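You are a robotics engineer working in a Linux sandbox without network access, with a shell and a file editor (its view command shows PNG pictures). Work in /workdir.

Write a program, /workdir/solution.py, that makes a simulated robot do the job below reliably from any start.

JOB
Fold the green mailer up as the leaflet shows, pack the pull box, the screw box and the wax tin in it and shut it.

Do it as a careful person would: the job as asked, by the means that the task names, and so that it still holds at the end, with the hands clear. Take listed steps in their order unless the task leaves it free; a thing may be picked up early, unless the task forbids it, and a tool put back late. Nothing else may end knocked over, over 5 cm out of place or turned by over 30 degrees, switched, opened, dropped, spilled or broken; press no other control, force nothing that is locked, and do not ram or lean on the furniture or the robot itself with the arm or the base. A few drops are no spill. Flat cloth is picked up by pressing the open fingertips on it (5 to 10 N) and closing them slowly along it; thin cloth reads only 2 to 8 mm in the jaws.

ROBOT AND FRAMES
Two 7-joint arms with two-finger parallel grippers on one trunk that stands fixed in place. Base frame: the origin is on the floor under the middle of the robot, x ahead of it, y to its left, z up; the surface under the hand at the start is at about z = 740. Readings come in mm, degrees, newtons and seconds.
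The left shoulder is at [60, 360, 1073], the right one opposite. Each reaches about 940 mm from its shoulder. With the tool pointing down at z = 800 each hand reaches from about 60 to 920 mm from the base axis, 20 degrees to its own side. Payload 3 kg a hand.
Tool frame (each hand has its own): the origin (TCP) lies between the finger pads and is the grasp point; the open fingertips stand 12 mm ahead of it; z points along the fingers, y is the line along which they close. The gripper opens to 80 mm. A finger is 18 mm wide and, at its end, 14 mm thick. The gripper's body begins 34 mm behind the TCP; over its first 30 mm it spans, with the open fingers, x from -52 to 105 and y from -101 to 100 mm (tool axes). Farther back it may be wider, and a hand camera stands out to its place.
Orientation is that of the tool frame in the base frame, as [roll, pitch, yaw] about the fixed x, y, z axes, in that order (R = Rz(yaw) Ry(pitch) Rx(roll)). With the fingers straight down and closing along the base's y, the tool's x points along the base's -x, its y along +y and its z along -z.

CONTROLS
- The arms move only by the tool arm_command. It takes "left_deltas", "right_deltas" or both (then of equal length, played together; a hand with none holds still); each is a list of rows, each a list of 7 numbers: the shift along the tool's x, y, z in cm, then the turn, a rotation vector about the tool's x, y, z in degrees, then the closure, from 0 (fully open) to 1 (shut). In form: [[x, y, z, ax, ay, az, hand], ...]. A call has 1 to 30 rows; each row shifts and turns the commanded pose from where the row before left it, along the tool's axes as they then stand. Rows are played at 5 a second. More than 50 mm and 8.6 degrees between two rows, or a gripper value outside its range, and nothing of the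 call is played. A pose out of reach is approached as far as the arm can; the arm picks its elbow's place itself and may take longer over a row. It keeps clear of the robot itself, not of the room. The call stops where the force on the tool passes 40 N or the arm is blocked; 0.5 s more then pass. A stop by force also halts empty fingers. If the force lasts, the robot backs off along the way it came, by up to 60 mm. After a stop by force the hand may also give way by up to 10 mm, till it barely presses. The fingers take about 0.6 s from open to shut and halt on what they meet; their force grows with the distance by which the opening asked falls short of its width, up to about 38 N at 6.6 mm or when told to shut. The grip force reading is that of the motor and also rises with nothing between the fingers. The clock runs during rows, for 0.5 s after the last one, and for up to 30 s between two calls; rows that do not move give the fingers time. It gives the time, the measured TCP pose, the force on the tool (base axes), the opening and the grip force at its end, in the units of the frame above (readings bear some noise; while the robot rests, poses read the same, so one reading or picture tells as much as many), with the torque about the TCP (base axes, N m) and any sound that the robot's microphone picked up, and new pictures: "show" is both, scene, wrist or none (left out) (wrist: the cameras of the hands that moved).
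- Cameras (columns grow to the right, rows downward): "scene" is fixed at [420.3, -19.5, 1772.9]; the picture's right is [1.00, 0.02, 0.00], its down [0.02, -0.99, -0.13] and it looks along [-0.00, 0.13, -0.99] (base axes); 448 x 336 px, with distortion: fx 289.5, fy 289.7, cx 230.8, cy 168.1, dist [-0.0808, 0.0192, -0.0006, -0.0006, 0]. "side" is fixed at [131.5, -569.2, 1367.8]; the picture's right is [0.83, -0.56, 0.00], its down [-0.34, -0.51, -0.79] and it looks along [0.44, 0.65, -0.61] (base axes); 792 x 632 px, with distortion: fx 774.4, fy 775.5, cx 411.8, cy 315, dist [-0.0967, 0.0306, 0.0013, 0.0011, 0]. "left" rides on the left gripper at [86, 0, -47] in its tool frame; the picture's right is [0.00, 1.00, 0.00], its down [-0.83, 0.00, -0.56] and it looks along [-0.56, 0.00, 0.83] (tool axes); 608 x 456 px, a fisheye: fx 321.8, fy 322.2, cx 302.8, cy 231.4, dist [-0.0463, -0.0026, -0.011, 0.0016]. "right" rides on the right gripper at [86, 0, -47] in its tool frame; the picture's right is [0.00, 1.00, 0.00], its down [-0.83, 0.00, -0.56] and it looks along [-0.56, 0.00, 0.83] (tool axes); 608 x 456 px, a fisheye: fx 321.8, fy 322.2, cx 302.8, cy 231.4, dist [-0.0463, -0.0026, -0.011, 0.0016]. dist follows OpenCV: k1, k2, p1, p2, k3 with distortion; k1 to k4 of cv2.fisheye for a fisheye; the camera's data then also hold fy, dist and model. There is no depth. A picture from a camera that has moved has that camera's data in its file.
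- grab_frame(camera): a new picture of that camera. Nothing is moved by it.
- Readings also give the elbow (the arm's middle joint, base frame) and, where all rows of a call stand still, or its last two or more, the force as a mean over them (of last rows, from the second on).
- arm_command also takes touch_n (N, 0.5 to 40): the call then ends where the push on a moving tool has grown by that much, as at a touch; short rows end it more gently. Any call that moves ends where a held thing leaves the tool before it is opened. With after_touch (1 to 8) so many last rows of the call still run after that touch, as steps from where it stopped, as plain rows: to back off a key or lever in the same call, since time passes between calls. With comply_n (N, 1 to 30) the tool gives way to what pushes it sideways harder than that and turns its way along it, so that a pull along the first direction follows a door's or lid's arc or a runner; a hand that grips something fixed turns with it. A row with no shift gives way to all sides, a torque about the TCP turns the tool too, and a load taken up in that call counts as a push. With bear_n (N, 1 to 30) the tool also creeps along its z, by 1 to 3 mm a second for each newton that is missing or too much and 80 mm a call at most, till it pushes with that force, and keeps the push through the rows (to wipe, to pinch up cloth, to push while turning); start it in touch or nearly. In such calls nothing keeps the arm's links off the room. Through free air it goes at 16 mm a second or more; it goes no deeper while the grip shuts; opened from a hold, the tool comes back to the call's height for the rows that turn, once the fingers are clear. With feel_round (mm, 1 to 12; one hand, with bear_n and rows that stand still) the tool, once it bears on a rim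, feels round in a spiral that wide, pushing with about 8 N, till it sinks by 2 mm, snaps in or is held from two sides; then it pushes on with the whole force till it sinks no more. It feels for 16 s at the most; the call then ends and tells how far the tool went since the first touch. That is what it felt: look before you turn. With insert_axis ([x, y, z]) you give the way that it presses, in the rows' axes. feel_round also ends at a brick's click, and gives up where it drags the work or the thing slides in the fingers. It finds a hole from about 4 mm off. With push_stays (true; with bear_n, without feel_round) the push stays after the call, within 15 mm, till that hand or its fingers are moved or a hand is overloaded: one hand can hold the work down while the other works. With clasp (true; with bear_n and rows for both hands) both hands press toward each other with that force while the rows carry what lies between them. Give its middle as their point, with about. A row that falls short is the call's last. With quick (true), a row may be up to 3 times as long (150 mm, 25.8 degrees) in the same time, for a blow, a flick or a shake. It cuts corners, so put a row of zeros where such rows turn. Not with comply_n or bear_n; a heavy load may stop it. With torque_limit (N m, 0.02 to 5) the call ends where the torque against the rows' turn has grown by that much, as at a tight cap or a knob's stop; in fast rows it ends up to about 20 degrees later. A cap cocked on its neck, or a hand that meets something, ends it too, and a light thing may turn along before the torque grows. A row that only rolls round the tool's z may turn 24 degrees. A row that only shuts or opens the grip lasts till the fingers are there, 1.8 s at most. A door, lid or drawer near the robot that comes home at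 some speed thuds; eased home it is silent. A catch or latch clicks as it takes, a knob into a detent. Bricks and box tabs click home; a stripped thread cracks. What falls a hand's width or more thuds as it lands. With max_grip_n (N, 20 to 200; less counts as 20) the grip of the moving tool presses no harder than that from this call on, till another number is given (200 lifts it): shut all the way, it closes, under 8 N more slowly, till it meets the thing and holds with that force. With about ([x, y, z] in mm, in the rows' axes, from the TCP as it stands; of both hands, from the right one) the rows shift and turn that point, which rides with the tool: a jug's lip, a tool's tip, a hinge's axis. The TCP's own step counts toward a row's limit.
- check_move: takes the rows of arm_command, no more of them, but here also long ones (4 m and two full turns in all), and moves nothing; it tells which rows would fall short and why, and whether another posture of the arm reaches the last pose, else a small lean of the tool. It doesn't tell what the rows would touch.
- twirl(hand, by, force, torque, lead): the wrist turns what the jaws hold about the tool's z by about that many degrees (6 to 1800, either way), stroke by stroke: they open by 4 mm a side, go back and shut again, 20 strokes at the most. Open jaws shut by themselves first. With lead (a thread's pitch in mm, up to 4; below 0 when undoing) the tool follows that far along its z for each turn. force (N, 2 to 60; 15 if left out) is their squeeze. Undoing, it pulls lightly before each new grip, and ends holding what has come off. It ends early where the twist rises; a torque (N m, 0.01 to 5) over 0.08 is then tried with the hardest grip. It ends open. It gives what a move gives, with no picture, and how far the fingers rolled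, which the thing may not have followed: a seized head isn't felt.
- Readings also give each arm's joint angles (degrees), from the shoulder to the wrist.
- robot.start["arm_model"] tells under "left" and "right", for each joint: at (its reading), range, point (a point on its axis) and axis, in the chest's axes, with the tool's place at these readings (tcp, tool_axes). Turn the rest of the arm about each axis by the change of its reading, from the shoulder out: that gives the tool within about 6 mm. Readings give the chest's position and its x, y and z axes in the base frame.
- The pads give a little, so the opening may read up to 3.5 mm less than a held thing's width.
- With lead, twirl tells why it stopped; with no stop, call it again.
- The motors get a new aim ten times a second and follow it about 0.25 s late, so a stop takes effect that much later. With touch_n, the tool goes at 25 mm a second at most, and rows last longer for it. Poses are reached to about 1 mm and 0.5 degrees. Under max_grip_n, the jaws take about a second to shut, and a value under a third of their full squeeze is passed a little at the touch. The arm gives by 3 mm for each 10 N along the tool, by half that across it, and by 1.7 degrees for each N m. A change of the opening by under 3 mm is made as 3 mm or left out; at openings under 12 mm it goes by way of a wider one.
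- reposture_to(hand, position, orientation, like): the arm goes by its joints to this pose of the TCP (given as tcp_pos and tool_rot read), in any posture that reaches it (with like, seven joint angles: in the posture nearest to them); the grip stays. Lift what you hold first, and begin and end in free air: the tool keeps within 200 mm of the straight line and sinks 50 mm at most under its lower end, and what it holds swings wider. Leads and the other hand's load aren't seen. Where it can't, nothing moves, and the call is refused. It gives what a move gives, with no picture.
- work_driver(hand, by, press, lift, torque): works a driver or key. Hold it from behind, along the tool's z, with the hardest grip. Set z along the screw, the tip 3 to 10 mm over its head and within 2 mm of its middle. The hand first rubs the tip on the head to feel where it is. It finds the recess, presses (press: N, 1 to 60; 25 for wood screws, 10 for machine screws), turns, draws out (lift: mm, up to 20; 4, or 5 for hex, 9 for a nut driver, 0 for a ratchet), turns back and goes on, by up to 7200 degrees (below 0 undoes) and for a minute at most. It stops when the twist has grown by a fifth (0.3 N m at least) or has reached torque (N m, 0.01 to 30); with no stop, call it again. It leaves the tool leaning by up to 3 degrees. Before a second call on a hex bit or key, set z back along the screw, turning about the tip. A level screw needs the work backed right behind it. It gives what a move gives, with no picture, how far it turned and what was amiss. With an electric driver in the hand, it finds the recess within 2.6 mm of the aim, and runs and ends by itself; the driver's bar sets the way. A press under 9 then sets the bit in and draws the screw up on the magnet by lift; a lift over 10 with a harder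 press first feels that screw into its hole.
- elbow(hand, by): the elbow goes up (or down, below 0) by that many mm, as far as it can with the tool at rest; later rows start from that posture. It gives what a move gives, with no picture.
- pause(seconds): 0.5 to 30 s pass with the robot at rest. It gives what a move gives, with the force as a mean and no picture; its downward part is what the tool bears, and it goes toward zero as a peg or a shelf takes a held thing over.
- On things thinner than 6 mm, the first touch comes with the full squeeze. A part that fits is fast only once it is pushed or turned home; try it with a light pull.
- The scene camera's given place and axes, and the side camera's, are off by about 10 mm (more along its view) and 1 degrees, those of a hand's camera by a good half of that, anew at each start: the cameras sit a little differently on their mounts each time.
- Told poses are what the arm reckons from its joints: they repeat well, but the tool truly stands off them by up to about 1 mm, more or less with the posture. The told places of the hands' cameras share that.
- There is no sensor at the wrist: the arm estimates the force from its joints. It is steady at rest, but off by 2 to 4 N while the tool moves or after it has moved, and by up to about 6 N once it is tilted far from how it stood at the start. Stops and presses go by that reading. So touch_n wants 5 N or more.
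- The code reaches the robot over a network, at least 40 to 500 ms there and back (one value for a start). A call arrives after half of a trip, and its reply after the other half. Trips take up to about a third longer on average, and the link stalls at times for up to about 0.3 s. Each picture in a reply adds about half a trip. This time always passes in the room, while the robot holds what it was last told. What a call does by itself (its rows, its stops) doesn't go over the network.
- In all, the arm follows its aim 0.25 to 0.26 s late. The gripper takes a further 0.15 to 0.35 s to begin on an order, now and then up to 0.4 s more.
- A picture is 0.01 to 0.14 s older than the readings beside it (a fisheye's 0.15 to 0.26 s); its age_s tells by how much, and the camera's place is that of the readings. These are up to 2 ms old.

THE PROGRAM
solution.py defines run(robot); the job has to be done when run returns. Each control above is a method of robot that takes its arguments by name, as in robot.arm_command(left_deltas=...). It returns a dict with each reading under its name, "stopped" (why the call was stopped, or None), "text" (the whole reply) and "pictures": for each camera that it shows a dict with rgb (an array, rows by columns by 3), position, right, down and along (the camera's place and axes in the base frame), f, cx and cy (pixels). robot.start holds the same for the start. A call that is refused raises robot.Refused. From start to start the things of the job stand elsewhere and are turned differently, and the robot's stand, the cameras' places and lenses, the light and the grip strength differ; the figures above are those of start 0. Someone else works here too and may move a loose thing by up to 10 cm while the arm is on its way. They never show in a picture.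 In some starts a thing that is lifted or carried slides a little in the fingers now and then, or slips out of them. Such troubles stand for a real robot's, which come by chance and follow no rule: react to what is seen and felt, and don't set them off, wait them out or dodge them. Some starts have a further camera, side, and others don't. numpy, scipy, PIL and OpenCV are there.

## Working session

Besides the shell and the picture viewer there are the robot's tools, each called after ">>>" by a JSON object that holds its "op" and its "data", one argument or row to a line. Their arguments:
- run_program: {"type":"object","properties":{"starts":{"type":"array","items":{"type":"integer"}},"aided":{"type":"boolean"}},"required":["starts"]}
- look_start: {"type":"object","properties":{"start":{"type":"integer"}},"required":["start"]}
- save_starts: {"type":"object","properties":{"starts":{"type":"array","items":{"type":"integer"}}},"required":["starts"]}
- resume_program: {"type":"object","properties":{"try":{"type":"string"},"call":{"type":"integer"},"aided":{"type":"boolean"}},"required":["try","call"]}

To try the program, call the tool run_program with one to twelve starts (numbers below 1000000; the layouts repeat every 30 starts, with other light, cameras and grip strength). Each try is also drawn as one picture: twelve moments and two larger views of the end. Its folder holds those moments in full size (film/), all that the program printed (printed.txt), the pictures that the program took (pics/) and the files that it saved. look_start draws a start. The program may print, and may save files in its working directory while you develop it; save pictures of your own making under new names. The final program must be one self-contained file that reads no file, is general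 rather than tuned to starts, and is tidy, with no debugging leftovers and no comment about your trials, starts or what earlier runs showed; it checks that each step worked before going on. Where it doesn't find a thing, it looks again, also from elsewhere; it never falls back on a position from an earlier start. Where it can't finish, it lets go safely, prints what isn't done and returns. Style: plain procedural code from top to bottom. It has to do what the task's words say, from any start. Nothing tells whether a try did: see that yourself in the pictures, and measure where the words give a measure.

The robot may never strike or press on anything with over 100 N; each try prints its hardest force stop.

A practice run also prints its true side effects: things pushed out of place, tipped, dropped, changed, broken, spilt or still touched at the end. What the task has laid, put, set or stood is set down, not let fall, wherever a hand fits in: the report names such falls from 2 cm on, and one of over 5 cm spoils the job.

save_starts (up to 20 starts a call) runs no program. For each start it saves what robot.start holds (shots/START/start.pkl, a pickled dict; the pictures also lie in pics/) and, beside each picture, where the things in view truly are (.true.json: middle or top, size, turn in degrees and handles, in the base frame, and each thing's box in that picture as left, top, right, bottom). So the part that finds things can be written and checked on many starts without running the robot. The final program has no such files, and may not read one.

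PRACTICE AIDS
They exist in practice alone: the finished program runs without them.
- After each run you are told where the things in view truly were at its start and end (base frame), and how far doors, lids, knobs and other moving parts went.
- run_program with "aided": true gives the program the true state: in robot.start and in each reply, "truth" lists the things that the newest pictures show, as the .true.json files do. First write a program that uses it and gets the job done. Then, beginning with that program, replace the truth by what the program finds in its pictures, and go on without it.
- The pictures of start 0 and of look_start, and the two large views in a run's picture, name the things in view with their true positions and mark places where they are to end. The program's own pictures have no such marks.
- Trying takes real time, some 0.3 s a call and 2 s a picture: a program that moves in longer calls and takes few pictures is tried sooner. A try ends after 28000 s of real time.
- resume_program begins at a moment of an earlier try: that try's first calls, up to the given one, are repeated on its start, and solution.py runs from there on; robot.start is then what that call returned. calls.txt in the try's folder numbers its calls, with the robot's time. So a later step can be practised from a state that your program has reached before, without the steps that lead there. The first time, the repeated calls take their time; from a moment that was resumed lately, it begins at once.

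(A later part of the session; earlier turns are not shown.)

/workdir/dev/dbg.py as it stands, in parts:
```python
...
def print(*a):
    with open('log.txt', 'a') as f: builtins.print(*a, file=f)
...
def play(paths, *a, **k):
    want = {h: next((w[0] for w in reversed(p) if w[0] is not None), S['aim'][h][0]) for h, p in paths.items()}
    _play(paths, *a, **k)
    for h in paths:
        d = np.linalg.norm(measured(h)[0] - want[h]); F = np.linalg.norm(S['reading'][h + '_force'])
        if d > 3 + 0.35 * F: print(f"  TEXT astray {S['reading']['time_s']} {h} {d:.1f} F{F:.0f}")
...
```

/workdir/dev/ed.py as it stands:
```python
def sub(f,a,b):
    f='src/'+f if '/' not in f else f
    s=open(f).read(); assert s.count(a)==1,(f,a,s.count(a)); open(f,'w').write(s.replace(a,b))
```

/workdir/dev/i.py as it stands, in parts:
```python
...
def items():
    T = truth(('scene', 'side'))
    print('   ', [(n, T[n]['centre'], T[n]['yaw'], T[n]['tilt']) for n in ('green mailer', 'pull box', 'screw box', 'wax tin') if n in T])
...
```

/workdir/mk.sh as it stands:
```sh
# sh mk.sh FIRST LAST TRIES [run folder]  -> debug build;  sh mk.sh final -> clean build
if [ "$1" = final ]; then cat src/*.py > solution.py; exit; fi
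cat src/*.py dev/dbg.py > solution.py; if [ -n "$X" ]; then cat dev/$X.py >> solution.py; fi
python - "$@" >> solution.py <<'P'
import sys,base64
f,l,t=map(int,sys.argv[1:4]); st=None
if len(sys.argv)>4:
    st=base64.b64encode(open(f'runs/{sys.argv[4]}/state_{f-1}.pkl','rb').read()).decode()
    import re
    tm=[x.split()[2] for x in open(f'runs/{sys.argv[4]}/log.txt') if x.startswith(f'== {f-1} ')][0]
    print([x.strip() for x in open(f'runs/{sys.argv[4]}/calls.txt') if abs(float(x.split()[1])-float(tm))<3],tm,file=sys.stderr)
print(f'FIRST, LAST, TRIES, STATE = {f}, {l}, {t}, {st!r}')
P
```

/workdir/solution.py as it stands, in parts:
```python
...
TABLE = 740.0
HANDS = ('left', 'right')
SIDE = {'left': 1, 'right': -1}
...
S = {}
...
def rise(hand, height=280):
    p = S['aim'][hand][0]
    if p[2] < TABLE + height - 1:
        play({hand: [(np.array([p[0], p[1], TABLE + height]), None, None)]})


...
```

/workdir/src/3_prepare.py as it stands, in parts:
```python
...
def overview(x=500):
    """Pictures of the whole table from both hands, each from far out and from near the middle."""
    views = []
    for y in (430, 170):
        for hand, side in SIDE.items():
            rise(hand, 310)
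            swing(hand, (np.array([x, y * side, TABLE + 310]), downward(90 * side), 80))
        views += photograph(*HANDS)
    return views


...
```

```bash
cd /workdir; cat src/5_lid.py src/9_run.py; cat dev/dbg.py
```

```text
# ---------------------------------------------------------------- the lid's wings and flap

def fold_wing(hand):
    """Pushes a wing of the upright lid far in while the other hand holds the front wall."""
    side, name, R = SIDE[hand], hand + ' wing', from_side(SIDE[hand], 65, 90)
    finger = (0, -22 * np.sign(R[2, 1]), 12)

    def push(angle):
        point = [56.5 - 42 * sind(angle), side * (82 + 42 * cosd(angle)), 125]
        return touch(point, [cosd(angle), side * sind(angle), 0], rot(UP, side * np.interp(angle, [90, 150], [0, 15])) @ R, finger, (9, 7))

    look()
    take_front_wall(OTHER[hand], 26)
    ready(hand, [70, 250 * side, 210], R, 30)
    go(hand, put([85, 200 * side, 125], R, finger), push(-25))
    go(hand, *map(push, [*range(0, 121, 15), 130, 140, 148, 155, 162]), step=8)
    rest(DWELL)
    go(hand, *map(push, range(140, 59, -15)), put([0, 220 * side, 150], R, finger), step=15)
    leave_front_wall(OTHER[hand])
    expect(**{name: 87})
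    look()
    require(S['model'][name] > 78, f'the {name} does not stay folded')


def take_side_wall():
    """The left hand pinches its side wall near the front, leaning clear of the lid."""
    place, R = np.array([-29, 90, 52]), downward(180, -38)
    ready('left', [-50, 170, 250], downward(180), 44)
    go('left', (place + [-28, 30, 70], None, None), (place + [-20, 0, 40], R, None))
    go('left', (place, R, None), step=15)
    grip('left', 0)
    require(holds_card('left', 3), 'the fingers missed the side wall')
    carry_to(S['work'], 'left', 4)
    shift('left', [0, 0, -3], step=2)


def leave_side_wall():
    shift('left', [0, 0, 3])
    grip('left', 32)
    place = aim('left')[0]
    go('left', (place + [-20, 0, 27], None, None), (place + [-22, 55, 30], downward(180, -25), None),
       (place + [-15, 140, 55], downward(180), None), (place + [60, 200, 130], None, None), step=20)


def along_lid(angle):
    """The direction of a lid that has swung forward from upright by this angle."""
    return np.array([-sind(angle), 0, cosd(angle)])


def flap_crease(angle, v):
    return np.array([56.5, v, 60.5]) + 109.5 * along_lid(angle)


def fold_flap():
    """Holds the flap upright and carries it back and down, which creases the flap and leaves the lid wide open."""
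    def hold(angle, reach=42):
        return flap_crease(angle, -35) + reach * UP, astride(90, -1), None

    look()
    take_side_wall()
    ready('right', [20, -150, 280], astride(90, -1), 48)
    go('right', hold(0, 90), hold(0))
    grip('right', 0)
    require(holds_card('right'), 'the fingers missed the flap')
    go('right', *map(hold, range(-5, -111, -5)), step=10)
    rest(DWELL)
    go('right', *map(hold, range(-105, -59, 5)), step=10)
    grip('right', 40)
    go('right', hold(-60, 110), ([60, -200, 260], None, None))
    leave_side_wall()
    expect(lid=-60, flap=60)
    look()
    require(S['model']['lid'] < -50 and S['model']['flap'] > 45, 'the lid does not stay open')


# ---------------------------------------------------------------- packing

FLOOR_U, FLOOR_V = np.arange(-54, 55), np.arange(-83, 84)


def mark_contents(view):
    """A map of the mailer's floor, rows along v and columns along u, that marks whatever is not green card."""
    origin, turn = mailer_frame()
    points = np.dstack([*np.meshgrid(FLOOR_U, FLOOR_V), np.full((len(FLOOR_V), len(FLOOR_U)), 24)])
    tone = sample(view['tone'], project(view, origin + points @ turn.T, S['model']))
    soft = cv2.GaussianBlur(tone, (0, 0), 1.5)
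    marks = np.uint8(((tone[..., 1] < 0.45) | (soft[..., 2] < -0.22)) & (soft[..., 0] > -1.3))
    outlines, _ = cv2.findContours(marks, cv2.RETR_EXTERNAL, cv2.CHAIN_APPROX_SIMPLE)
    return cv2.morphologyEx(cv2.fillPoly(marks, outlines, 1), cv2.MORPH_OPEN, np.ones((11, 11)), borderValue=0) > 0


def contents(hand):
    """Looks into the mailer from straight above."""
    make_way(OTHER[hand])
    rise(hand, 215)
    go(hand, ([55, 0, 215], downward(180), 80))
    views = photograph(hand)
    require(fit(views), 'the mailer does not look as it should')
    return mark_contents(views[0])


def free_until(v, span):
    """The u up to which the floor is free, from the front wall on, in a lane of this span."""
    lane = S['contents'][np.abs(FLOOR_V - v) < span / 2].any(0)
    return FLOOR_U[lane.argmax() if lane.any() else -1]


def bring_in(hand, name, span, R, place):
    """Carries a thing low to the mailer's side and lifts it over the wall to above a place (u, v)."""
    low, high = THINGS[name][2] + 25, THINGS[name][2] + 76
    beside = (125 + THINGS[name][0] / 2) * SIDE[hand]
    S['things'][name] = None
    go(hand, ([place[0], 1.15 * beside, low], R, None), ([place[0], beside, high], R, None), ([*place, high], R, None), step=25)
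    require(holds(hand, span), f'the {name} slipped out')


def lay_across(name):
    """Sets the long box down across the middle of the floor, with the hand leaning clear of the lid."""
    hand, _, span = pick(name, THINGS[name][1:2], 13)
    bring_in(hand, name, span, rot(ACROSS, -10) @ downward(90 * SIDE[hand]), (0, 0))
    go(hand, ([0, 0, 75], None, None), ([6, 0, 41], None, None), step=8)
    grip(hand, span + 6)
    go(hand, ([0, 0, 75], None, None), ([-20, 0, 140], None, None), step=10)
    return hand, False


def lay_in_front(name):
    """Sets a small thing before the long box, out of the flap's way; without room there it goes on top."""
    length, breadth, height = THINGS[name]
    hand, _, span = pick(name, [length], 13)
    lanes = [side * (54.5 - length / 2) for side in (-SIDE[hand], SIDE[hand])]
    places = [(min(free_until(v, length - 8), 5) - breadth / 2 - 1.5, v, 3) for v in lanes if free_until(v, length - 8) - breadth > -52]
    u, v, ground = places[0] if places else (26, -lanes[0], 30)
    bring_in(hand, name, span, downward(180), (u, 0.8 * v))
    go(hand, ([u, 0.85 * v, height + 44], None, None), ([u, v, ground + height + 12.5], None, None), step=7)
    shift(hand, [3, 0, 0])
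    grip(hand, span + 5.5)
    shift(hand, [0, 0, 40], [-10, 0, 120], step=10)
    return hand, not places


def pack(name, lay):
    """Packs a thing, unless it is seen to lie inside already."""
    def gained(marks):
        return marks.sum() > S['contents'].sum() + 500

    look()
    marks = contents('right') if S['things'][name] is None else S['contents']
    if not gained(marks):
        hand, stacked = lay(name)
        marks = contents(hand)
        require(stacked or gained(marks), f'the {name} is not seen inside')
    S['contents'] = marks


def slide_to_back():
    """Pushes the long box against the back wall with both fingers."""
    look()
    S['contents'] = contents('left')
    start = max(free_until(0, 90) - 14, -43)
    require(free_until(0, 90) > start + 8, 'there is no room for the fingers before the pull box')
    go('left', ([start, 0, 140], downward(180), 48), ([start, 0, 70], None, None))
    go('left', ([start, 0, 33], None, None), step=8)
    go('left', ([3, 0, 33], None, None), ([-8, 0, 33], None, None), step=4)
    go('left', ([-20, 0, 140], None, None))
    S['contents'] = contents('left')
    require(free_until(0, 90) > -2, 'the pull box does not lie at the back wall')


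# ---------------------------------------------------------------- shutting

def shut_lid():
    """One right finger swings the lid over by its flap and tucks the flap in; the other presses the lid home."""
    upright = astride(90, -1)

    def push_flap(lid, flap, pitch):
        R, heel = rot(ACROSS, -pitch) @ upright, 14 * (lid + flap - 90 < pitch)
        point = flap_crease(lid, -35) + (30 + heel) * along_lid(lid + flap) + 1.5 * along_lid(lid + flap - 90)
        return put(point, R, (0, 21 + heel, 12), 42)

    def swing_lid(angles, span, pitches):
        go('right', *[push_flap(angle, 88, np.interp(angle, span, pitches)) for angle in angles], step=8)

    def press_lid(lid, opening=80):
        point = flap_crease(lid, -35) - 31 * along_lid(lid) + 1.5 * along_lid(lid - 90)
        return put(point, rot(ACROSS, -np.interp(lid, [68, 90], [22, 10])) @ upright, (0, -opening / 2, 12), opening)

    look()
    lid = S['model']['lid']
    start = push_flap(lid, S['model']['flap'] - 25, -15)
    take_side_wall()
    ready('right', [100, -170, 280], start[1], 42)
    go('right', (start[0] + 70 * UP, None, None), start)
    go('right', push_flap(lid, 60, -15), push_flap(lid + 2, 75, -15), step=6)
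    swing_lid(np.linspace(lid + 8, 15, 11), [-30, 18], [-15, 0])
    leave_side_wall()
    swing_lid([22, 29, 36, 42, 48], [18, 48], [0, 15])
    backstop = downward(180, 45)
    ready('left', [90, 260, 200], backstop, 80)
    go('left', put([100, 150, 90], backstop, (9, 0, 12)), put([85, 20, 52], backstop, (9, 0, 12)))
    go('left', put([57.5, 20, 52], backstop, (9, 0, 12)), step=4)
    go('right', *[push_flap(lid, flap, np.interp(lid, [48, 64], [15, 22]))
                  for lid, flap in ((52, 99), (56, 109), (60, 112), (64, 112), (68, 106))], step=3)
    go('right', *[press_lid(68, opening) for opening in range(44, 81, 6)], *map(press_lid, (76, 84, 90, 93)), step=3)
    rest(DWELL)
    shift('left', [28, 0, 0], [40, 230, 70])
    shift('right', [0, 0, 12], step=3)
    shift('right', [0, 0, 70], [50, -150, 160])
    expect(lid=90)
    expect(flap=90, left_wing=90, right_wing=90, loose=False)
    for hand in HANDS:
        stand_by(hand, 0, 260, 180)
    require(fit(photograph(*HANDS)) and S['model']['lid'] > 81, 'the lid does not stay shut')


# ---------------------------------------------------------------- the job

STEPS = [
    ('find the mailer', survey, ()),
    ('clear the space round it', clear_space, ()),
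    ('lay it square', square_blank, ()),
    ('raise the back wall', bend_back_wall, ()),
    ('raise the front wall', bend_front_wall, ()),
    ('fold the left side', fold_side, ('left',)),
    ('fold the right side', fold_side, ('right',)),
    ('fold the right wing', fold_wing, ('right',)),
    ('fold the left wing', fold_wing, ('left',)),
    ('fold the flap', fold_flap, ()),
    ('pack the pull box', pack, ('pull box', lay_across)),
    ('slide it to the back', slide_to_back, ()),
    ('pack the screw box', pack, ('screw box', lay_in_front)),
    ('pack the wax tin', pack, ('wax tin', lay_in_front)),
    ('shut the lid', shut_lid, ())]


def begin(robot):
    S.clear()
    S.update(robot=robot, reading=robot.start, views=None, clicks=0, loose=[], sweeps=[500, 440, 560], things=dict.fromkeys(THINGS))
    S['contents'] = np.zeros((len(FLOOR_V), len(FLOOR_U)), bool)
    S['aim'] = {hand: (*measured(hand), float(np.clip(width(hand), 0, 80))) for hand in HANDS}
    S['model'] = dict.fromkeys(['x', 'y', 'yaw', *PANELS, *((hand, k) for hand in HANDS for k in range(6))], 0.0)


def run(robot):
    begin(robot)
    for number, (title, step, arguments) in enumerate(STEPS):
        for _ in range(8 if step in (clear_space, pack) else 3):
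            try:
                step(*arguments)
                break
            except (Setback, robot.Refused) as problem:
                print(f'Could not {title}: {problem}')
                withdraw()
        else:
            print('Not done: ' + ', '.join(title for title, _, _ in STEPS[number:]))
            return
    print('The mailer is folded, packed and shut.')


# ======== debug layer
import pickle, time
import builtins
def print(*a):
    with open('log.txt', 'a') as f: builtins.print(*a, file=f)
np.set_printoptions(precision=1, suppress=True, linewidth=200)
TN = {'front': 'front wall', 'back': 'back wall', 'lid': 'lid', 'flap': 'tuck flap', 'left wing': 'left lid wing', 'right wing': 'right lid wing'}
def short(n): return ''.join(w[0] for w in n.split()).upper() if ' ' in n else n
D = {'T': {}, 'n': 0, 'save': True}
def _truth(r):
    if r.get('truth'): D['T'] = {t['name'].replace('green mailer ', ''): t for t in r['truth']}
def tstr():
    T = D['T']; m = T.get('green mailer')
    return (f"({m['centre'][0]:.0f},{m['centre'][1]:.0f},{m['centre'][2]:.0f},{wrap(m['yaw'] + 90):.0f},t{m['tilt']}) " if m else '') + ' '.join(
        f"{short(n)}={T[TN.get(n, n)]['now']:.0f}" for n in PANELS if TN.get(n, n) in T and abs(T[TN.get(n, n)]['now']) > 1.5)
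def mstr(m): return f"({m['x']:.1f},{m['y']:.1f},{m['yaw']:.1f}) " + ' '.join(f"{short(n)}={m[n]:.0f}" for n in S['loose'])
_note = note
def note(r):
    _note(r); _truth(r)
    odd = [l for l in r['text'].split('\n') if not l.startswith(('left_', 'right_', 'time_s', 'chest', 'truth', 'left joints', 'right joints', 'stops so far')) and l.strip()]
    if odd: print('  TEXT', r['time_s'], ' '.join(odd)[:240])
    if D.get('trace'):
        import inspect
        f = [x for x in inspect.stack()[1:] if x.function not in ('play', 'go', 'go_both', 'shift', 'grip', 'rest', 'swing', 'ready', 'rise', 'stand_by', 'photograph')][0]
        print(f"  {r['time_s']:.0f} {f.function}:{f.lineno}", *(f"{h[0]}({','.join(f'{c:.1f}' for c in mailer_frame()[1].T @ (measured(h)[0] - mailer_frame()[0]))}) w{r[h + '_width']} F{np.linalg.norm(r[h + '_force']):.0f}" for h in HANDS if measured(h)[0][2] < 985), tstr()) if min(measured(h)[0][2] for h in HANDS) < 985 else None
def photograph(*hands):
    rest(0.5); out = []
    for h in hands:
        r = S['robot'].grab_frame(camera=h); T0 = D['T']; _truth(r); D['T'] = {**T0, **D['T']}
        out.append(make_view(h, r['pictures'][h]))
        if D['save']: pickle.dump(dict(hand=h, pic=r['pictures'][h], truth=D['T'], model=dict(S['model']), loose=list(S['loose'])), open(f"v{D['n']:03d}.pkl", 'wb'))
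        D['n'] += 1
    return out
_refine = refine
def refine(views, model, spread, *a, **k):
    m, q = _refine(views, model, spread, *a, **k)
    print(f"  fit v{D['n'] - 1} q={q:.2f}", mstr(m), '|', tstr())
    if ('left', 0) in spread: print('  mount', *(np.round([m[h, i] for i in range(6)], 2).tolist() for h in HANDS))
    return m, q
_match, _spot = match, spot
def match(*a):
    r = _match(*a)
    if a[5] == 1: D['sc'].append(round(float(r[0]), 2))
    return r
def spot(views, name, *a, **k):
    D['sc'] = []; r = _spot(views, name, *a, **k); t = D['T'].get(name)
    print(f"  spot v{D['n'] - 1}", name, r, D['sc'], '|', t and (t['centre'], t['yaw'], t['tilt']))
    return r
_mark = mark_contents
def mark_contents(view):
    m = _mark(view); cv2.imwrite(f"m{D['n'] - 1:03d}.png", np.uint8(m) * 255); o, T = mailer_frame()
    print('  contents', m.sum(), {n: (T.T @ (np.array(D['T'][n]['centre']) - o)).round().tolist() for n in THINGS if n in D['T']})
    return m
_play = play
def play(paths, *a, **k):
    want = {h: next((w[0] for w in reversed(p) if w[0] is not None), S['aim'][h][0]) for h, p in paths.items()}
    _play(paths, *a, **k)
    for h in paths:
        d = np.linalg.norm(measured(h)[0] - want[h]); F = np.linalg.norm(S['reading'][h + '_force'])
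        if d > 3 + 0.35 * F: print(f"  TEXT astray {S['reading']['time_s']} {h} {d:.1f} F{F:.0f}")
def keep(tag):
    st = {k: v for k, v in S.items() if k not in ('robot', 'reading', 'views')}
    pickle.dump(st, open(f"state_{tag}.pkl", 'wb')); print('==', tag, S['reading']['time_s'])
_clip = np.clip
D['trace'] = True
def run(robot):
    import traceback
    begin(robot); D['robot'] = robot
    if STATE:
        import base64; aim0 = S['aim']; S.update(pickle.loads(base64.b64decode(STATE))); D['n'] = 100
    for number, (title, step, arguments) in enumerate(STEPS):
        if not FIRST <= number <= LAST: continue
        for _ in range(8 if TRIES > 1 and step in (clear_space, pack) else TRIES):
            try:
                step(*arguments); keep(number)
                if number == 0: print({k: S[k] for k in ('work', 'flat', 'crease', 'stand')})
                break
            except (Setback, robot.Refused) as problem:
                print(f'Could not {title}: {problem}', [f'{x.name}:{x.lineno}' for x in traceback.extract_tb(problem.__traceback__)]); builtins.print(f'Could not {title}: {problem}')
                if TRIES > 1: withdraw()
        else: return
    builtins.print('ok')
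```

```bash
cd /workdir; cat > /tmp/e1.py <<'E'
import sys; sys.path.insert(0,'dev')
from ed import sub
sub('3_prepare.py', """    for hand, side in SIDE.items():
        rise(hand, 310)
    play({hand: [(np.array([500, 300 * side, TABLE + 330]), None, None)] for hand, side in SIDE.items()})
    views = overview(S['sweeps'].pop(0))
""", """    \"\"\"Finds the blank, the bare table and the things; each new attempt looks from another place.\"\"\"
    for hand in HANDS:
        rise(hand, 310)
    play({hand: [(np.array([500, 300 * side, TABLE + 330]), None, None)] for hand, side in SIDE.items()})
    views = overview((500, 440, 560)[S['attempt']])
""")
sub('9_run.py', "loose=[], sweeps=[500, 440, 560], things", "loose=[], things")
sub('9_run.py', """        for _ in range(8 if step in (clear_space, pack) else 3):
            try:
""", """        for attempt in range(8 if step in (clear_space, pack) else 3):
            S['attempt'] = attempt
            try:
""")
E
python /tmp/e1.py
sed -i "s/        for _ in range(8 if TRIES > 1 and step in (clear_space, pack) else TRIES):/        for attempt in range(8 if TRIES > 1 and step in (clear_space, pack) else TRIES):\n            S['attempt'] = attempt/" dev/dbg.py
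sh mk.sh final
python - <<'E'
import ast,re
src=open('/workdir/solution.py').read()
t=ast.parse(src)
names=[n.name for n in ast.walk(t) if isinstance(n,(ast.FunctionDef,ast.ClassDef))]+[x.id for n in t.body if isinstance(n,ast.Assign) for x in ast.walk(n.targets[0]) if isinstance(x,ast.Name)]
for n in names:
    c=len(re.findall(r'\b'+n+r'\b',src))
    if c<2: print('unused',n)
print(len(src.splitlines()), max(map(len,src.splitlines())))
E
python -m pyflakes solution.py 2>&1 | head; ls; ls runs | tail -5; ls start0/pics
```

```text
unused run
1307 147
python3.13: No module named pyflakes
dev
mk.sh
pics
runs
shots
solution.py
src
start0
view
064_start12
064_start13
064_start14
064_start25
064_start5
000_left.json
000_left.png
000_right.json
000_right.png
000_scene.json
000_scene.png
000_side.json
000_side.png
```

>>> {"op": "run_program", "data": {
  "starts": [30,32,34,36,46,47,48,50,54,57,59,31]
}}

```text
start 30: the program ran to its end; ended at 1226 s after 509 calls; force stops 0; side effects: none; picture: runs/065_start30/film.png
truly, at the start (base frame, mm): green mailer middle [371.0, 56.0, 741.0], turned -104.0 degrees; pull box middle [474.0, 386.0, 753.0], turned -145.0 degrees; green mailer inside top [375.0, 55.0, 743.0], turned -104.0 degrees; screw box middle [386.0, -201.0, 748.0], turned -69.0 degrees; wax tin middle [499.0, -234.0, 749.0], turned -90.0 degrees; green mailer right lid wing middle [513.0, -85.0, 741.0], turned to 0.0 degrees (shut 90.0, open 0.0); mailer leaflet middle [854.0, 89.0, 873.0], turned -103.0 degrees; green mailer left lid wing middle [562.0, 116.0, 741.0], turned to 0.0 degrees (shut 90.0, open 0.0); green mailer tuck flap middle [615.0, -3.0, 741.0], turned to -0.0 degrees (shut 90.0, open 0.0); green mailer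 left back ear middle [481.0, 148.0, 741.0], turned to 0.0 degrees (shut 90.0, open 0.0); green mailer right back ear middle [426.0, -75.0, 741.0], turned to 0.0 degrees (shut 90.0, open 0.0); green mailer lid middle [537.0, 16.0, 741.0], turned to -0.0 degrees (shut 90.0, open 0.0); green mailer left inner wall middle [416.0, 239.0, 741.0], turned to 0.0 degrees (shut 90.0, open 0.0); green mailer left wall top middle [408.0, 208.0, 741.0], turned to 0.0 degrees (shut 90.0, open 0.0); green mailer left outer wall middle [400.0, 176.0, 741.0], turned to -0.0 degrees (shut 90.0, open 0.0); green mailer right inner wall middle [326.0, -126.0, 741.0], turned to 0.0 degrees (shut 90.0, open 0.0)
truly, at the end (base frame, mm): green mailer middle [450.0, -2.0, 741.0], turned -90.0 degrees; pull box middle [480.0, -2.0, 756.0], turned 90.0 degrees; green mailer inside top [454.0, -2.0, 743.0], turned -90.0 degrees; screw box middle [435.0, 26.0, 751.0], turned -90.0 degrees; wax tin middle [429.0, -33.0, 752.0], turned -119.0 degrees; green mailer right wall top middle [450.0, -93.0, 800.0], turned to 92.9 degrees (shut 90.0, open 0.0); green mailer left wall top middle [449.0, 88.0, 801.0], turned to 90.4 degrees (shut 90.0, open 0.0); green mailer right outer wall middle [450.0, -96.0, 771.0], turned to 89.5 degrees (shut 90.0, open 0.0); green mailer left outer wall middle [449.0, 91.0, 771.0], turned to 89.5 degrees (shut 90.0, open 0.0); green mailer right lid wing middle [451.0, -85.0, 776.0], turned to 89.1 degrees (shut 90.0, open 0.0); green mailer right inner wall middle [450.0, -89.0, 771.0], turned to 86.4 degrees (shut 90.0, open 0.0); green mailer right front ear middle [418.0, -93.0, 770.0], turned to 89.5 degrees (shut 90.0, open 0.0); green mailer right back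 ear middle [481.0, -92.0, 769.0], turned to 89.5 degrees (shut 90.0, open 0.0); green mailer left lid wing middle [450.0, 80.0, 777.0], turned to 89.0 degrees (shut 90.0, open 0.0); green mailer left inner wall middle [449.0, 84.0, 771.0], turned to 88.9 degrees (shut 90.0, open 0.0); green mailer left back ear middle [480.0, 88.0, 769.0], turned to 89.5 degrees (shut 90.0, open 0.0)
truly, parts that move: green mailer right lid wing turns from 90 (shut) to 0 (open) degrees: 0 at the start, 0 to 149.4 on the way, 89.1 at the end; green mailer left lid wing turns from 90 (shut) to 0 (open) degrees: 0 at the start, 0 to 148.7 on the way, 89 at the end; green mailer tuck flap turns from 90 (shut) to 0 (open) degrees: -0 at the start, -0 to 109.1 on the way, 88.1 at the end; green mailer left back ear turns from 90 (shut) to 0 (open) degrees: 0 at the start, 0 to 134.3 on the way, 89.5 at the end; green mailer right back ear turns from 90 (shut) to 0 (open) degrees: 0 at the start, -0.5 to 148.2 on the way, 89.5 at the end; green mailer lid turns from 90 (shut) to 0 (open) degrees: -0 at the start, -108.8 to 91.4 on the way, 91.4 at the end; green mailer left inner wall turns from 90 (shut) to 0 (open) degrees: 0 at the start, -0.8 to 110.1 on the way, 88.9 at the end; green mailer left wall top turns from 90 (shut) to 0 (open) degrees: 0 at the start, -0.7 to 98.3 on the way, 90.4 at the end
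Could not pack the wax tin: the fingers missed the wax tin
The mailer is folded, packed and shut.

start 32: the program ran to its end; ended at 1175 s after 521 calls; force stops 0; side effects: none; picture: runs/065_start32/film.png
truly, at the start (base frame, mm): green mailer middle [380.0, 88.0, 741.0], turned -95.0 degrees; pull box middle [494.0, 335.0, 753.0], turned -100.0 degrees; green mailer inside top [384.0, 88.0, 743.0], turned -95.0 degrees; screw box middle [386.0, -291.0, 748.0], turned -98.0 degrees; wax tin middle [480.0, -306.0, 749.0], turned -96.0 degrees; green mailer left back ear middle [474.0, 195.0, 741.0], turned to 0.0 degrees (shut 90.0, open 0.0); green mailer left lid wing middle [560.0, 177.0, 741.0], turned to 0.0 degrees (shut 90.0, open 0.0); green mailer right inner wall middle [363.0, -99.0, 741.0], turned to 0.0 degrees (shut 90.0, open 0.0); green mailer right lid wing middle [541.0, -30.0, 741.0], turned to 0.0 degrees (shut 90.0, open 0.0); green mailer left wall top middle [394.0, 244.0, 741.0], turned to 0.0 degrees (shut 90.0, open 0.0); green mailer right back ear middle [454.0, -33.0, 741.0], turned to 0.0 degrees (shut 90.0, open 0.0); green mailer left inner wall middle [396.0, 276.0, 741.0], turned to 0.0 degrees (shut 90.0, open 0.0); green mailer left outer wall middle [391.0, 211.0, 741.0], turned to -0.0 degrees (shut 90.0, open 0.0); green mailer right wall top middle [366.0, -67.0, 741.0], turned to 0.0 degrees (shut 90.0, open 0.0); green mailer lid middle [550.0, 73.0, 741.0], turned to -0.0 degrees (shut 90.0, open 0.0); green mailer back wall middle [466.0, 81.0, 741.0], turned to -0.0 degrees (shut 90.0, open 0.0)
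truly, at the end (base frame, mm): green mailer middle [442.0, -2.0, 741.0], turned -90.0 degrees; pull box middle [472.0, -3.0, 756.0], turned 89.0 degrees; screw box middle [428.0, 27.0, 751.0], turned -91.0 degrees; wax tin middle [421.0, -33.0, 752.0], turned -126.0 degrees; green mailer right wall top middle [442.0, -92.0, 800.0], turned to 92.8 degrees (shut 90.0, open 0.0); green mailer left wall top middle [442.0, 88.0, 800.0], turned to 90.9 degrees (shut 90.0, open 0.0); green mailer right outer wall middle [442.0, -95.0, 771.0], turned to 89.5 degrees (shut 90.0, open 0.0); green mailer left outer wall middle [442.0, 92.0, 771.0], turned to 89.5 degrees (shut 90.0, open 0.0); green mailer right lid wing middle [443.0, -84.0, 776.0], turned to 89.6 degrees (shut 90.0, open 0.0); green mailer right inner wall middle [442.0, -88.0, 771.0], turned to 86.5 degrees (shut 90.0, open 0.0); green mailer right back ear middle [473.0, -92.0, 769.0], turned to 89.5 degrees (shut 90.0, open 0.0); green mailer left lid wing middle [443.0, 81.0, 777.0], turned to 89.0 degrees (shut 90.0, open 0.0); green mailer left inner wall middle [442.0, 85.0, 771.0], turned to 88.4 degrees (shut 90.0, open 0.0); green mailer left back ear middle [473.0, 88.0, 769.0], turned to 89.5 degrees (shut 90.0, open 0.0); green mailer left front ear middle [410.0, 88.0, 770.0], turned to 89.5 degrees (shut 90.0, open 0.0); green mailer lid middle [443.0, -2.0, 798.0], turned to 91.4 degrees (shut 90.0, open 0.0)
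truly, parts that move: green mailer left back ear turns from 90 (shut) to 0 (open) degrees: 0 at the start, 0 to 136.9 on the way, 89.5 at the end; green mailer left lid wing turns from 90 (shut) to 0 (open) degrees: 0 at the start, 0 to 147.5 on the way, 89 at the end; green mailer right inner wall turns from 90 (shut) to 0 (open) degrees: 0 at the start, -0.9 to 106.4 on the way, 86.5 at the end; green mailer right lid wing turns from 90 (shut) to 0 (open) degrees: 0 at the start, 0 to 150.3 on the way, 89.6 at the end; green mailer left wall top turns from 90 (shut) to 0 (open) degrees: 0 at the start, 0 to 98.1 on the way, 90.9 at the end; green mailer right back ear turns from 90 (shut) to 0 (open) degrees: 0 at the start, -0.8 to 146.9 on the way, 89.5 at the end; green mailer left inner wall turns from 90 (shut) to 0 (open) degrees: 0 at the start, 0 to 105.9 on the way, 88.4 at the end; green mailer left outer wall turns from 90 (shut) to 0 (open) degrees: -0 at the start, -0 to 90.4 on the way, 89.5 at the end
Could not pack the pull box: stopped in row 12 (left hand): the held thing left the tool; the commanded pose is now the measured one
The mailer is folded, packed and shut.

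start 34: the program ran to its end; ended at 1125 s after 505 calls; force stops 0; side effects: none; picture: runs/065_start34/film.png
truly, at the start (base frame, mm): green mailer middle [406.0, 10.0, 741.0], turned -68.0 degrees; pull box middle [518.0, 380.0, 753.0], turned 152.0 degrees; green mailer inside top [410.0, 11.0, 743.0], turned -68.0 degrees; screw box middle [431.0, -293.0, 748.0], turned -62.0 degrees; wax tin middle [542.0, -294.0, 749.0], turned -64.0 degrees; green mailer left lid wing middle [525.0, 171.0, 741.0], turned to 0.0 degrees (shut 90.0, open 0.0); green mailer tuck flap middle [638.0, 105.0, 741.0], turned to -0.0 degrees (shut 90.0, open 0.0); green mailer left back ear middle [441.0, 148.0, 741.0], turned to 0.0 degrees (shut 90.0, open 0.0); green mailer lid middle [564.0, 74.0, 741.0], turned to -0.0 degrees (shut 90.0, open 0.0); green mailer right inner wall middle [478.0, -164.0, 741.0], turned to 0.0 degrees (shut 90.0, open 0.0); green mailer right wall top middle [465.0, -135.0, 741.0], turned to 0.0 degrees (shut 90.0, open 0.0); green mailer right outer wall middle [453.0, -104.0, 741.0], turned to -0.0 degrees (shut 90.0, open 0.0); green mailer back wall middle [486.0, 42.0, 741.0], turned to -0.0 degrees (shut 90.0, open 0.0); green mailer right front ear middle [371.0, -129.0, 741.0], turned to -0.0 degrees (shut 90.0, open 0.0); green mailer right back ear middle [528.0, -64.0, 741.0], turned to 0.0 degrees (shut 90.0, open 0.0); green mailer left wall top middle [347.0, 154.0, 741.0], turned to 0.0 degrees (shut 90.0, open 0.0)
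truly, at the end (base frame, mm): green mailer middle [447.0, 0.0, 741.0], turned -90.0 degrees; pull box middle [477.0, 0.0, 756.0], turned 90.0 degrees; green mailer inside top [451.0, 0.0, 743.0], turned -90.0 degrees; screw box middle [434.0, 29.0, 751.0], turned -89.0 degrees; wax tin middle [424.0, -31.0, 752.0], turned -90.0 degrees; green mailer left wall top middle [447.0, 90.0, 800.0], turned to 90.9 degrees (shut 90.0, open 0.0); green mailer right wall top middle [447.0, -90.0, 800.0], turned to 93.9 degrees (shut 90.0, open 0.0); green mailer left outer wall middle [447.0, 93.0, 771.0], turned to 89.5 degrees (shut 90.0, open 0.0); green mailer right outer wall middle [447.0, -94.0, 771.0], turned to 89.6 degrees (shut 90.0, open 0.0); green mailer left lid wing middle [447.0, 82.0, 777.0], turned to 89.0 degrees (shut 90.0, open 0.0); green mailer left inner wall middle [447.0, 86.0, 771.0], turned to 88.4 degrees (shut 90.0, open 0.0); green mailer left back ear middle [478.0, 90.0, 769.0], turned to 89.5 degrees (shut 90.0, open 0.0); green mailer right lid wing middle [447.0, -83.0, 776.0], turned to 89.0 degrees (shut 90.0, open 0.0); green mailer left front ear middle [415.0, 90.0, 770.0], turned to 89.5 degrees (shut 90.0, open 0.0); green mailer right inner wall middle [447.0, -87.0, 771.0], turned to 85.4 degrees (shut 90.0, open 0.0); green mailer right back ear middle [478.0, -90.0, 769.0], turned to 89.5 degrees (shut 90.0, open 0.0)
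truly, parts that move: green mailer left lid wing turns from 90 (shut) to 0 (open) degrees: 0 at the start, 0 to 145.7 on the way, 89 at the end; green mailer tuck flap turns from 90 (shut) to 0 (open) degrees: -0 at the start, -0 to 109.2 on the way, 88.1 at the end; green mailer left back ear turns from 90 (shut) to 0 (open) degrees: 0 at the start, 0 to 134.1 on the way, 89.5 at the end; green mailer lid turns from 90 (shut) to 0 (open) degrees: -0 at the start, -108.3 to 91.4 on the way, 91.4 at the end; green mailer right inner wall turns from 90 (shut) to 0 (open) degrees: 0 at the start, -1.1 to 95.9 on the way, 85.4 at the end; green mailer right wall top turns from 90 (shut) to 0 (open) degrees: 0 at the start, -1 to 98.1 on the way, 93.9 at the end; green mailer right outer wall turns from 90 (shut) to 0 (open) degrees: -0 at the start, -2 to 90.4 on the way, 89.6 at the end; green mailer back wall turns from 90 (shut) to 0 (open) degrees: -0 at the start, -0 to 137.6 on the way, 91 at the end
Could not clear the space round it: the fingers missed the wax tin
The mailer is folded, packed and shut.

start 36: the program ran to its end; ended at 1160 s after 483 calls; force stops 0; side effects: none; picture: runs/065_start36/film.png
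truly, at the start (base frame, mm): green mailer middle [381.0, 13.0, 741.0], turned -62.0 degrees; pull box middle [520.0, 282.0, 753.0], turned 177.0 degrees; green mailer inside top [384.0, 15.0, 743.0], turned -62.0 degrees; screw box middle [458.0, -366.0, 748.0], turned -109.0 degrees; wax tin middle [548.0, -325.0, 749.0], turned -118.0 degrees; green mailer left lid wing middle [483.0, 185.0, 741.0], turned to 0.0 degrees (shut 90.0, open 0.0); green mailer lid middle [531.0, 93.0, 741.0], turned to -0.0 degrees (shut 90.0, open 0.0); green mailer left back ear middle [401.0, 154.0, 741.0], turned to 0.0 degrees (shut 90.0, open 0.0); green mailer tuck flap middle [602.0, 131.0, 741.0], turned to -0.0 degrees (shut 90.0, open 0.0); green mailer back wall middle [457.0, 54.0, 741.0], turned to -0.0 degrees (shut 90.0, open 0.0); green mailer right inner wall middle [469.0, -153.0, 741.0], turned to 0.0 degrees (shut 90.0, open 0.0); green mailer right lid wing middle [580.0, 2.0, 741.0], turned to 0.0 degrees (shut 90.0, open 0.0); green mailer left outer wall middle [323.0, 122.0, 741.0], turned to -0.0 degrees (shut 90.0, open 0.0); green mailer left wall top middle [307.0, 151.0, 741.0], turned to 0.0 degrees (shut 90.0, open 0.0); green mailer right wall top middle [454.0, -124.0, 741.0], turned to 0.0 degrees (shut 90.0, open 0.0); green mailer right back ear middle [509.0, -48.0, 741.0], turned to 0.0 degrees (shut 90.0, open 0.0)
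truly, at the end (base frame, mm): green mailer middle [449.0, -1.0, 741.0], turned -89.0 degrees; pull box middle [479.0, -1.0, 756.0], turned 90.0 degrees; green mailer inside top [453.0, -1.0, 743.0], turned -89.0 degrees; screw box middle [435.0, 27.0, 751.0], turned -90.0 degrees; wax tin middle [430.0, -33.0, 752.0], turned -148.0 degrees; green mailer right wall top middle [450.0, -91.0, 800.0], turned to 92.9 degrees (shut 90.0, open 0.0); green mailer left wall top middle [448.0, 89.0, 801.0], turned to 90.3 degrees (shut 90.0, open 0.0); green mailer right outer wall middle [450.0, -95.0, 771.0], turned to 89.5 degrees (shut 90.0, open 0.0); green mailer left outer wall middle [448.0, 92.0, 771.0], turned to 89.5 degrees (shut 90.0, open 0.0); green mailer right lid wing middle [450.0, -83.0, 776.0], turned to 89.0 degrees (shut 90.0, open 0.0); green mailer right front ear middle [418.0, -92.0, 770.0], turned to 89.5 degrees (shut 90.0, open 0.0); green mailer right inner wall middle [450.0, -87.0, 771.0], turned to 86.4 degrees (shut 90.0, open 0.0); green mailer left lid wing middle [449.0, 81.0, 777.0], turned to 89.0 degrees (shut 90.0, open 0.0); green mailer left inner wall middle [448.0, 85.0, 771.0], turned to 89.0 degrees (shut 90.0, open 0.0); green mailer right back ear middle [481.0, -91.0, 769.0], turned to 89.5 degrees (shut 90.0, open 0.0); green mailer left back ear middle [479.0, 89.0, 769.0], turned to 89.5 degrees (shut 90.0, open 0.0)
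truly, parts that move: green mailer left lid wing turns from 90 (shut) to 0 (open) degrees: 0 at the start, 0 to 146.9 on the way, 89 at the end; green mailer lid turns from 90 (shut) to 0 (open) degrees: -0 at the start, -108.3 to 91.3 on the way, 91.3 at the end; green mailer left back ear turns from 90 (shut) to 0 (open) degrees: 0 at the start, 0 to 135.3 on the way, 89.5 at the end; green mailer tuck flap turns from 90 (shut) to 0 (open) degrees: -0 at the start, -0.2 to 108.8 on the way, 88.3 at the end; green mailer back wall turns from 90 (shut) to 0 (open) degrees: -0 at the start, -0 to 137.8 on the way, 91.1 at the end; green mailer right inner wall turns from 90 (shut) to 0 (open) degrees: 0 at the start, -1 to 108.6 on the way, 86.4 at the end; green mailer right lid wing turns from 90 (shut) to 0 (open) degrees: 0 at the start, 0 to 148.1 on the way, 89 at the end; green mailer left outer wall turns from 90 (shut) to 0 (open) degrees: -0 at the start, -0 to 90.5 on the way, 89.5 at the end
The mailer is folded, packed and shut.

start 46: the program ran to its end; ended at 1642 s after 951 calls; force stops 0; side effects: none; picture: runs/065_start46/film.png
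truly, at the start (base frame, mm): green mailer middle [370.0, 44.0, 741.0], turned -70.0 degrees; pull box middle [499.0, 385.0, 753.0], turned 75.0 degrees; green mailer inside top [373.0, 46.0, 743.0], turned -70.0 degrees; screw box middle [388.0, -209.0, 748.0], turned -108.0 degrees; wax tin middle [503.0, -242.0, 749.0], turned -63.0 degrees; green mailer left lid wing middle [495.0, 200.0, 741.0], turned to 0.0 degrees (shut 90.0, open 0.0); green mailer lid middle [530.0, 103.0, 741.0], turned to -0.0 degrees (shut 90.0, open 0.0); green mailer left back ear middle [410.0, 181.0, 741.0], turned to 0.0 degrees (shut 90.0, open 0.0); green mailer tuck flap middle [606.0, 130.0, 741.0], turned to -0.0 degrees (shut 90.0, open 0.0); green mailer back wall middle [451.0, 74.0, 741.0], turned to -0.0 degrees (shut 90.0, open 0.0); green mailer right inner wall middle [434.0, -133.0, 741.0], turned to 0.0 degrees (shut 90.0, open 0.0); green mailer right wall top middle [423.0, -102.0, 741.0], turned to 0.0 degrees (shut 90.0, open 0.0); green mailer left outer wall middle [328.0, 160.0, 741.0], turned to -0.0 degrees (shut 90.0, open 0.0); green mailer left wall top middle [316.0, 191.0, 741.0], turned to 0.0 degrees (shut 90.0, open 0.0); green mailer right lid wing middle [566.0, 5.0, 741.0], turned to 0.0 degrees (shut 90.0, open 0.0); green mailer right outer wall middle [412.0, -71.0, 741.0], turned to -0.0 degrees (shut 90.0, open 0.0)
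truly, at the end (base frame, mm): green mailer middle [370.0, 44.0, 741.0], turned -70.0 degrees; pull box middle [499.0, 385.0, 753.0], turned 75.0 degrees; green mailer inside top [373.0, 46.0, 743.0], turned -70.0 degrees; screw box middle [620.0, -439.0, 748.0], turned -90.0 degrees; wax tin middle [500.0, -440.0, 749.0], turned -63.0 degrees; green mailer left lid wing middle [495.0, 200.0, 741.0], turned to 0.0 degrees (shut 90.0, open 0.0); green mailer left back ear middle [410.0, 181.0, 741.0], turned to 0.0 degrees (shut 90.0, open 0.0); green mailer right inner wall middle [434.0, -133.0, 741.0], turned to 0.0 degrees (shut 90.0, open 0.0); green mailer lid middle [530.0, 103.0, 741.0], turned to -0.0 degrees (shut 90.0, open 0.0); green mailer tuck flap middle [606.0, 130.0, 741.0], turned to -0.0 degrees (shut 90.0, open 0.0); green mailer left inner wall middle [305.0, 221.0, 741.0], turned to 0.0 degrees (shut 90.0, open 0.0); green mailer left wall top middle [316.0, 191.0, 741.0], turned to 0.0 degrees (shut 90.0, open 0.0); green mailer right wall top middle [423.0, -102.0, 741.0], turned to 0.0 degrees (shut 90.0, open 0.0); green mailer left outer wall middle [328.0, 160.0, 741.0], turned to -0.0 degrees (shut 90.0, open 0.0); green mailer back wall middle [451.0, 74.0, 741.0], turned to -0.0 degrees (shut 90.0, open 0.0); green mailer right outer wall middle [412.0, -71.0, 741.0], turned to -0.0 degrees (shut 90.0, open 0.0)
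truly, parts that move: green mailer left lid wing turns from 90 (shut) to 0 (open) degrees: 0 at the start, 0 to 0 on the way, 0 at the end; green mailer lid turns from 90 (shut) to 0 (open) degrees: -0 at the start, -0 to -0 on the way, -0 at the end; green mailer left back ear turns from 90 (shut) to 0 (open) degrees: 0 at the start, 0 to 0 on the way, 0 at the end; green mailer tuck flap turns from 90 (shut) to 0 (open) degrees: -0 at the start, -0 to -0 on the way, -0 at the end; green mailer back wall turns from 90 (shut) to 0 (open) degrees: -0 at the start, -0 to -0 on the way, -0 at the end; green mailer right inner wall turns from 90 (shut) to 0 (open) degrees: 0 at the start, 0 to 0 on the way, 0 at the end; green mailer right wall top turns from 90 (shut) to 0 (open) degrees: 0 at the start, 0 to 0 on the way, 0 at the end; green mailer left outer wall turns from 90 (shut) to 0 (open) degrees: -0 at the start, -0 to -0 on the way, -0 at the end
Could not clear the space round it: the pull box does not keep its place
Could not clear the space round it: the pull box does not keep its place
Could not clear the space round it: the pull box does not keep its place
Could not clear the space round it: the pull box does not keep its place
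Could not clear the space round it: the pull box does not keep its place
Could not clear the space round it: the pull box does not keep its place
Could not clear the space round it: the pull box does not keep its place
Could not clear the space round it: the pull box does not keep its place
Not done: clear the space round it, lay it square, raise the back wall, raise the front wall, fold the left side, fold the right side, fold the right wing, fold the left wing, fold the flap, pack the pull box, slide it to the back, pack the screw box, pack the wax tin, shut the lid

start 47: the program ran to its end; ended at 424 s after 237 calls; force stops 0; side effects: none; picture: runs/065_start47/film.png
truly, at the start (base frame, mm): green mailer middle [420.0, 69.0, 741.0], turned -115.0 degrees; pull box middle [446.0, 342.0, 753.0], turned 125.0 degrees; green mailer inside top [424.0, 67.0, 743.0], turned -115.0 degrees; screw box middle [388.0, -276.0, 748.0], turned -113.0 degrees; wax tin middle [549.0, -277.0, 749.0], turned -59.0 degrees; green mailer left back ear middle [545.0, 137.0, 741.0], turned to 0.0 degrees (shut 90.0, open 0.0); green mailer left wall top middle [486.0, 210.0, 741.0], turned to 0.0 degrees (shut 90.0, open 0.0); green mailer left inner wall middle [500.0, 239.0, 741.0], turned to 0.0 degrees (shut 90.0, open 0.0); green mailer left outer wall middle [472.0, 180.0, 741.0], turned to -0.0 degrees (shut 90.0, open 0.0); green mailer left lid wing middle [619.0, 90.0, 741.0], turned to 0.0 degrees (shut 90.0, open 0.0); green mailer left front ear middle [392.0, 209.0, 741.0], turned to -0.0 degrees (shut 90.0, open 0.0); green mailer back wall middle [498.0, 32.0, 741.0], turned to -0.0 degrees (shut 90.0, open 0.0); green mailer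 lid middle [575.0, -3.0, 741.0], turned to -0.0 degrees (shut 90.0, open 0.0); green mailer front wall middle [342.0, 105.0, 741.0], turned to 0.0 degrees (shut 90.0, open 0.0); green mailer tuck flap middle [648.0, -37.0, 741.0], turned to -0.0 degrees (shut 90.0, open 0.0); green mailer right lid wing middle [531.0, -97.0, 741.0], turned to 0.0 degrees (shut 90.0, open 0.0)
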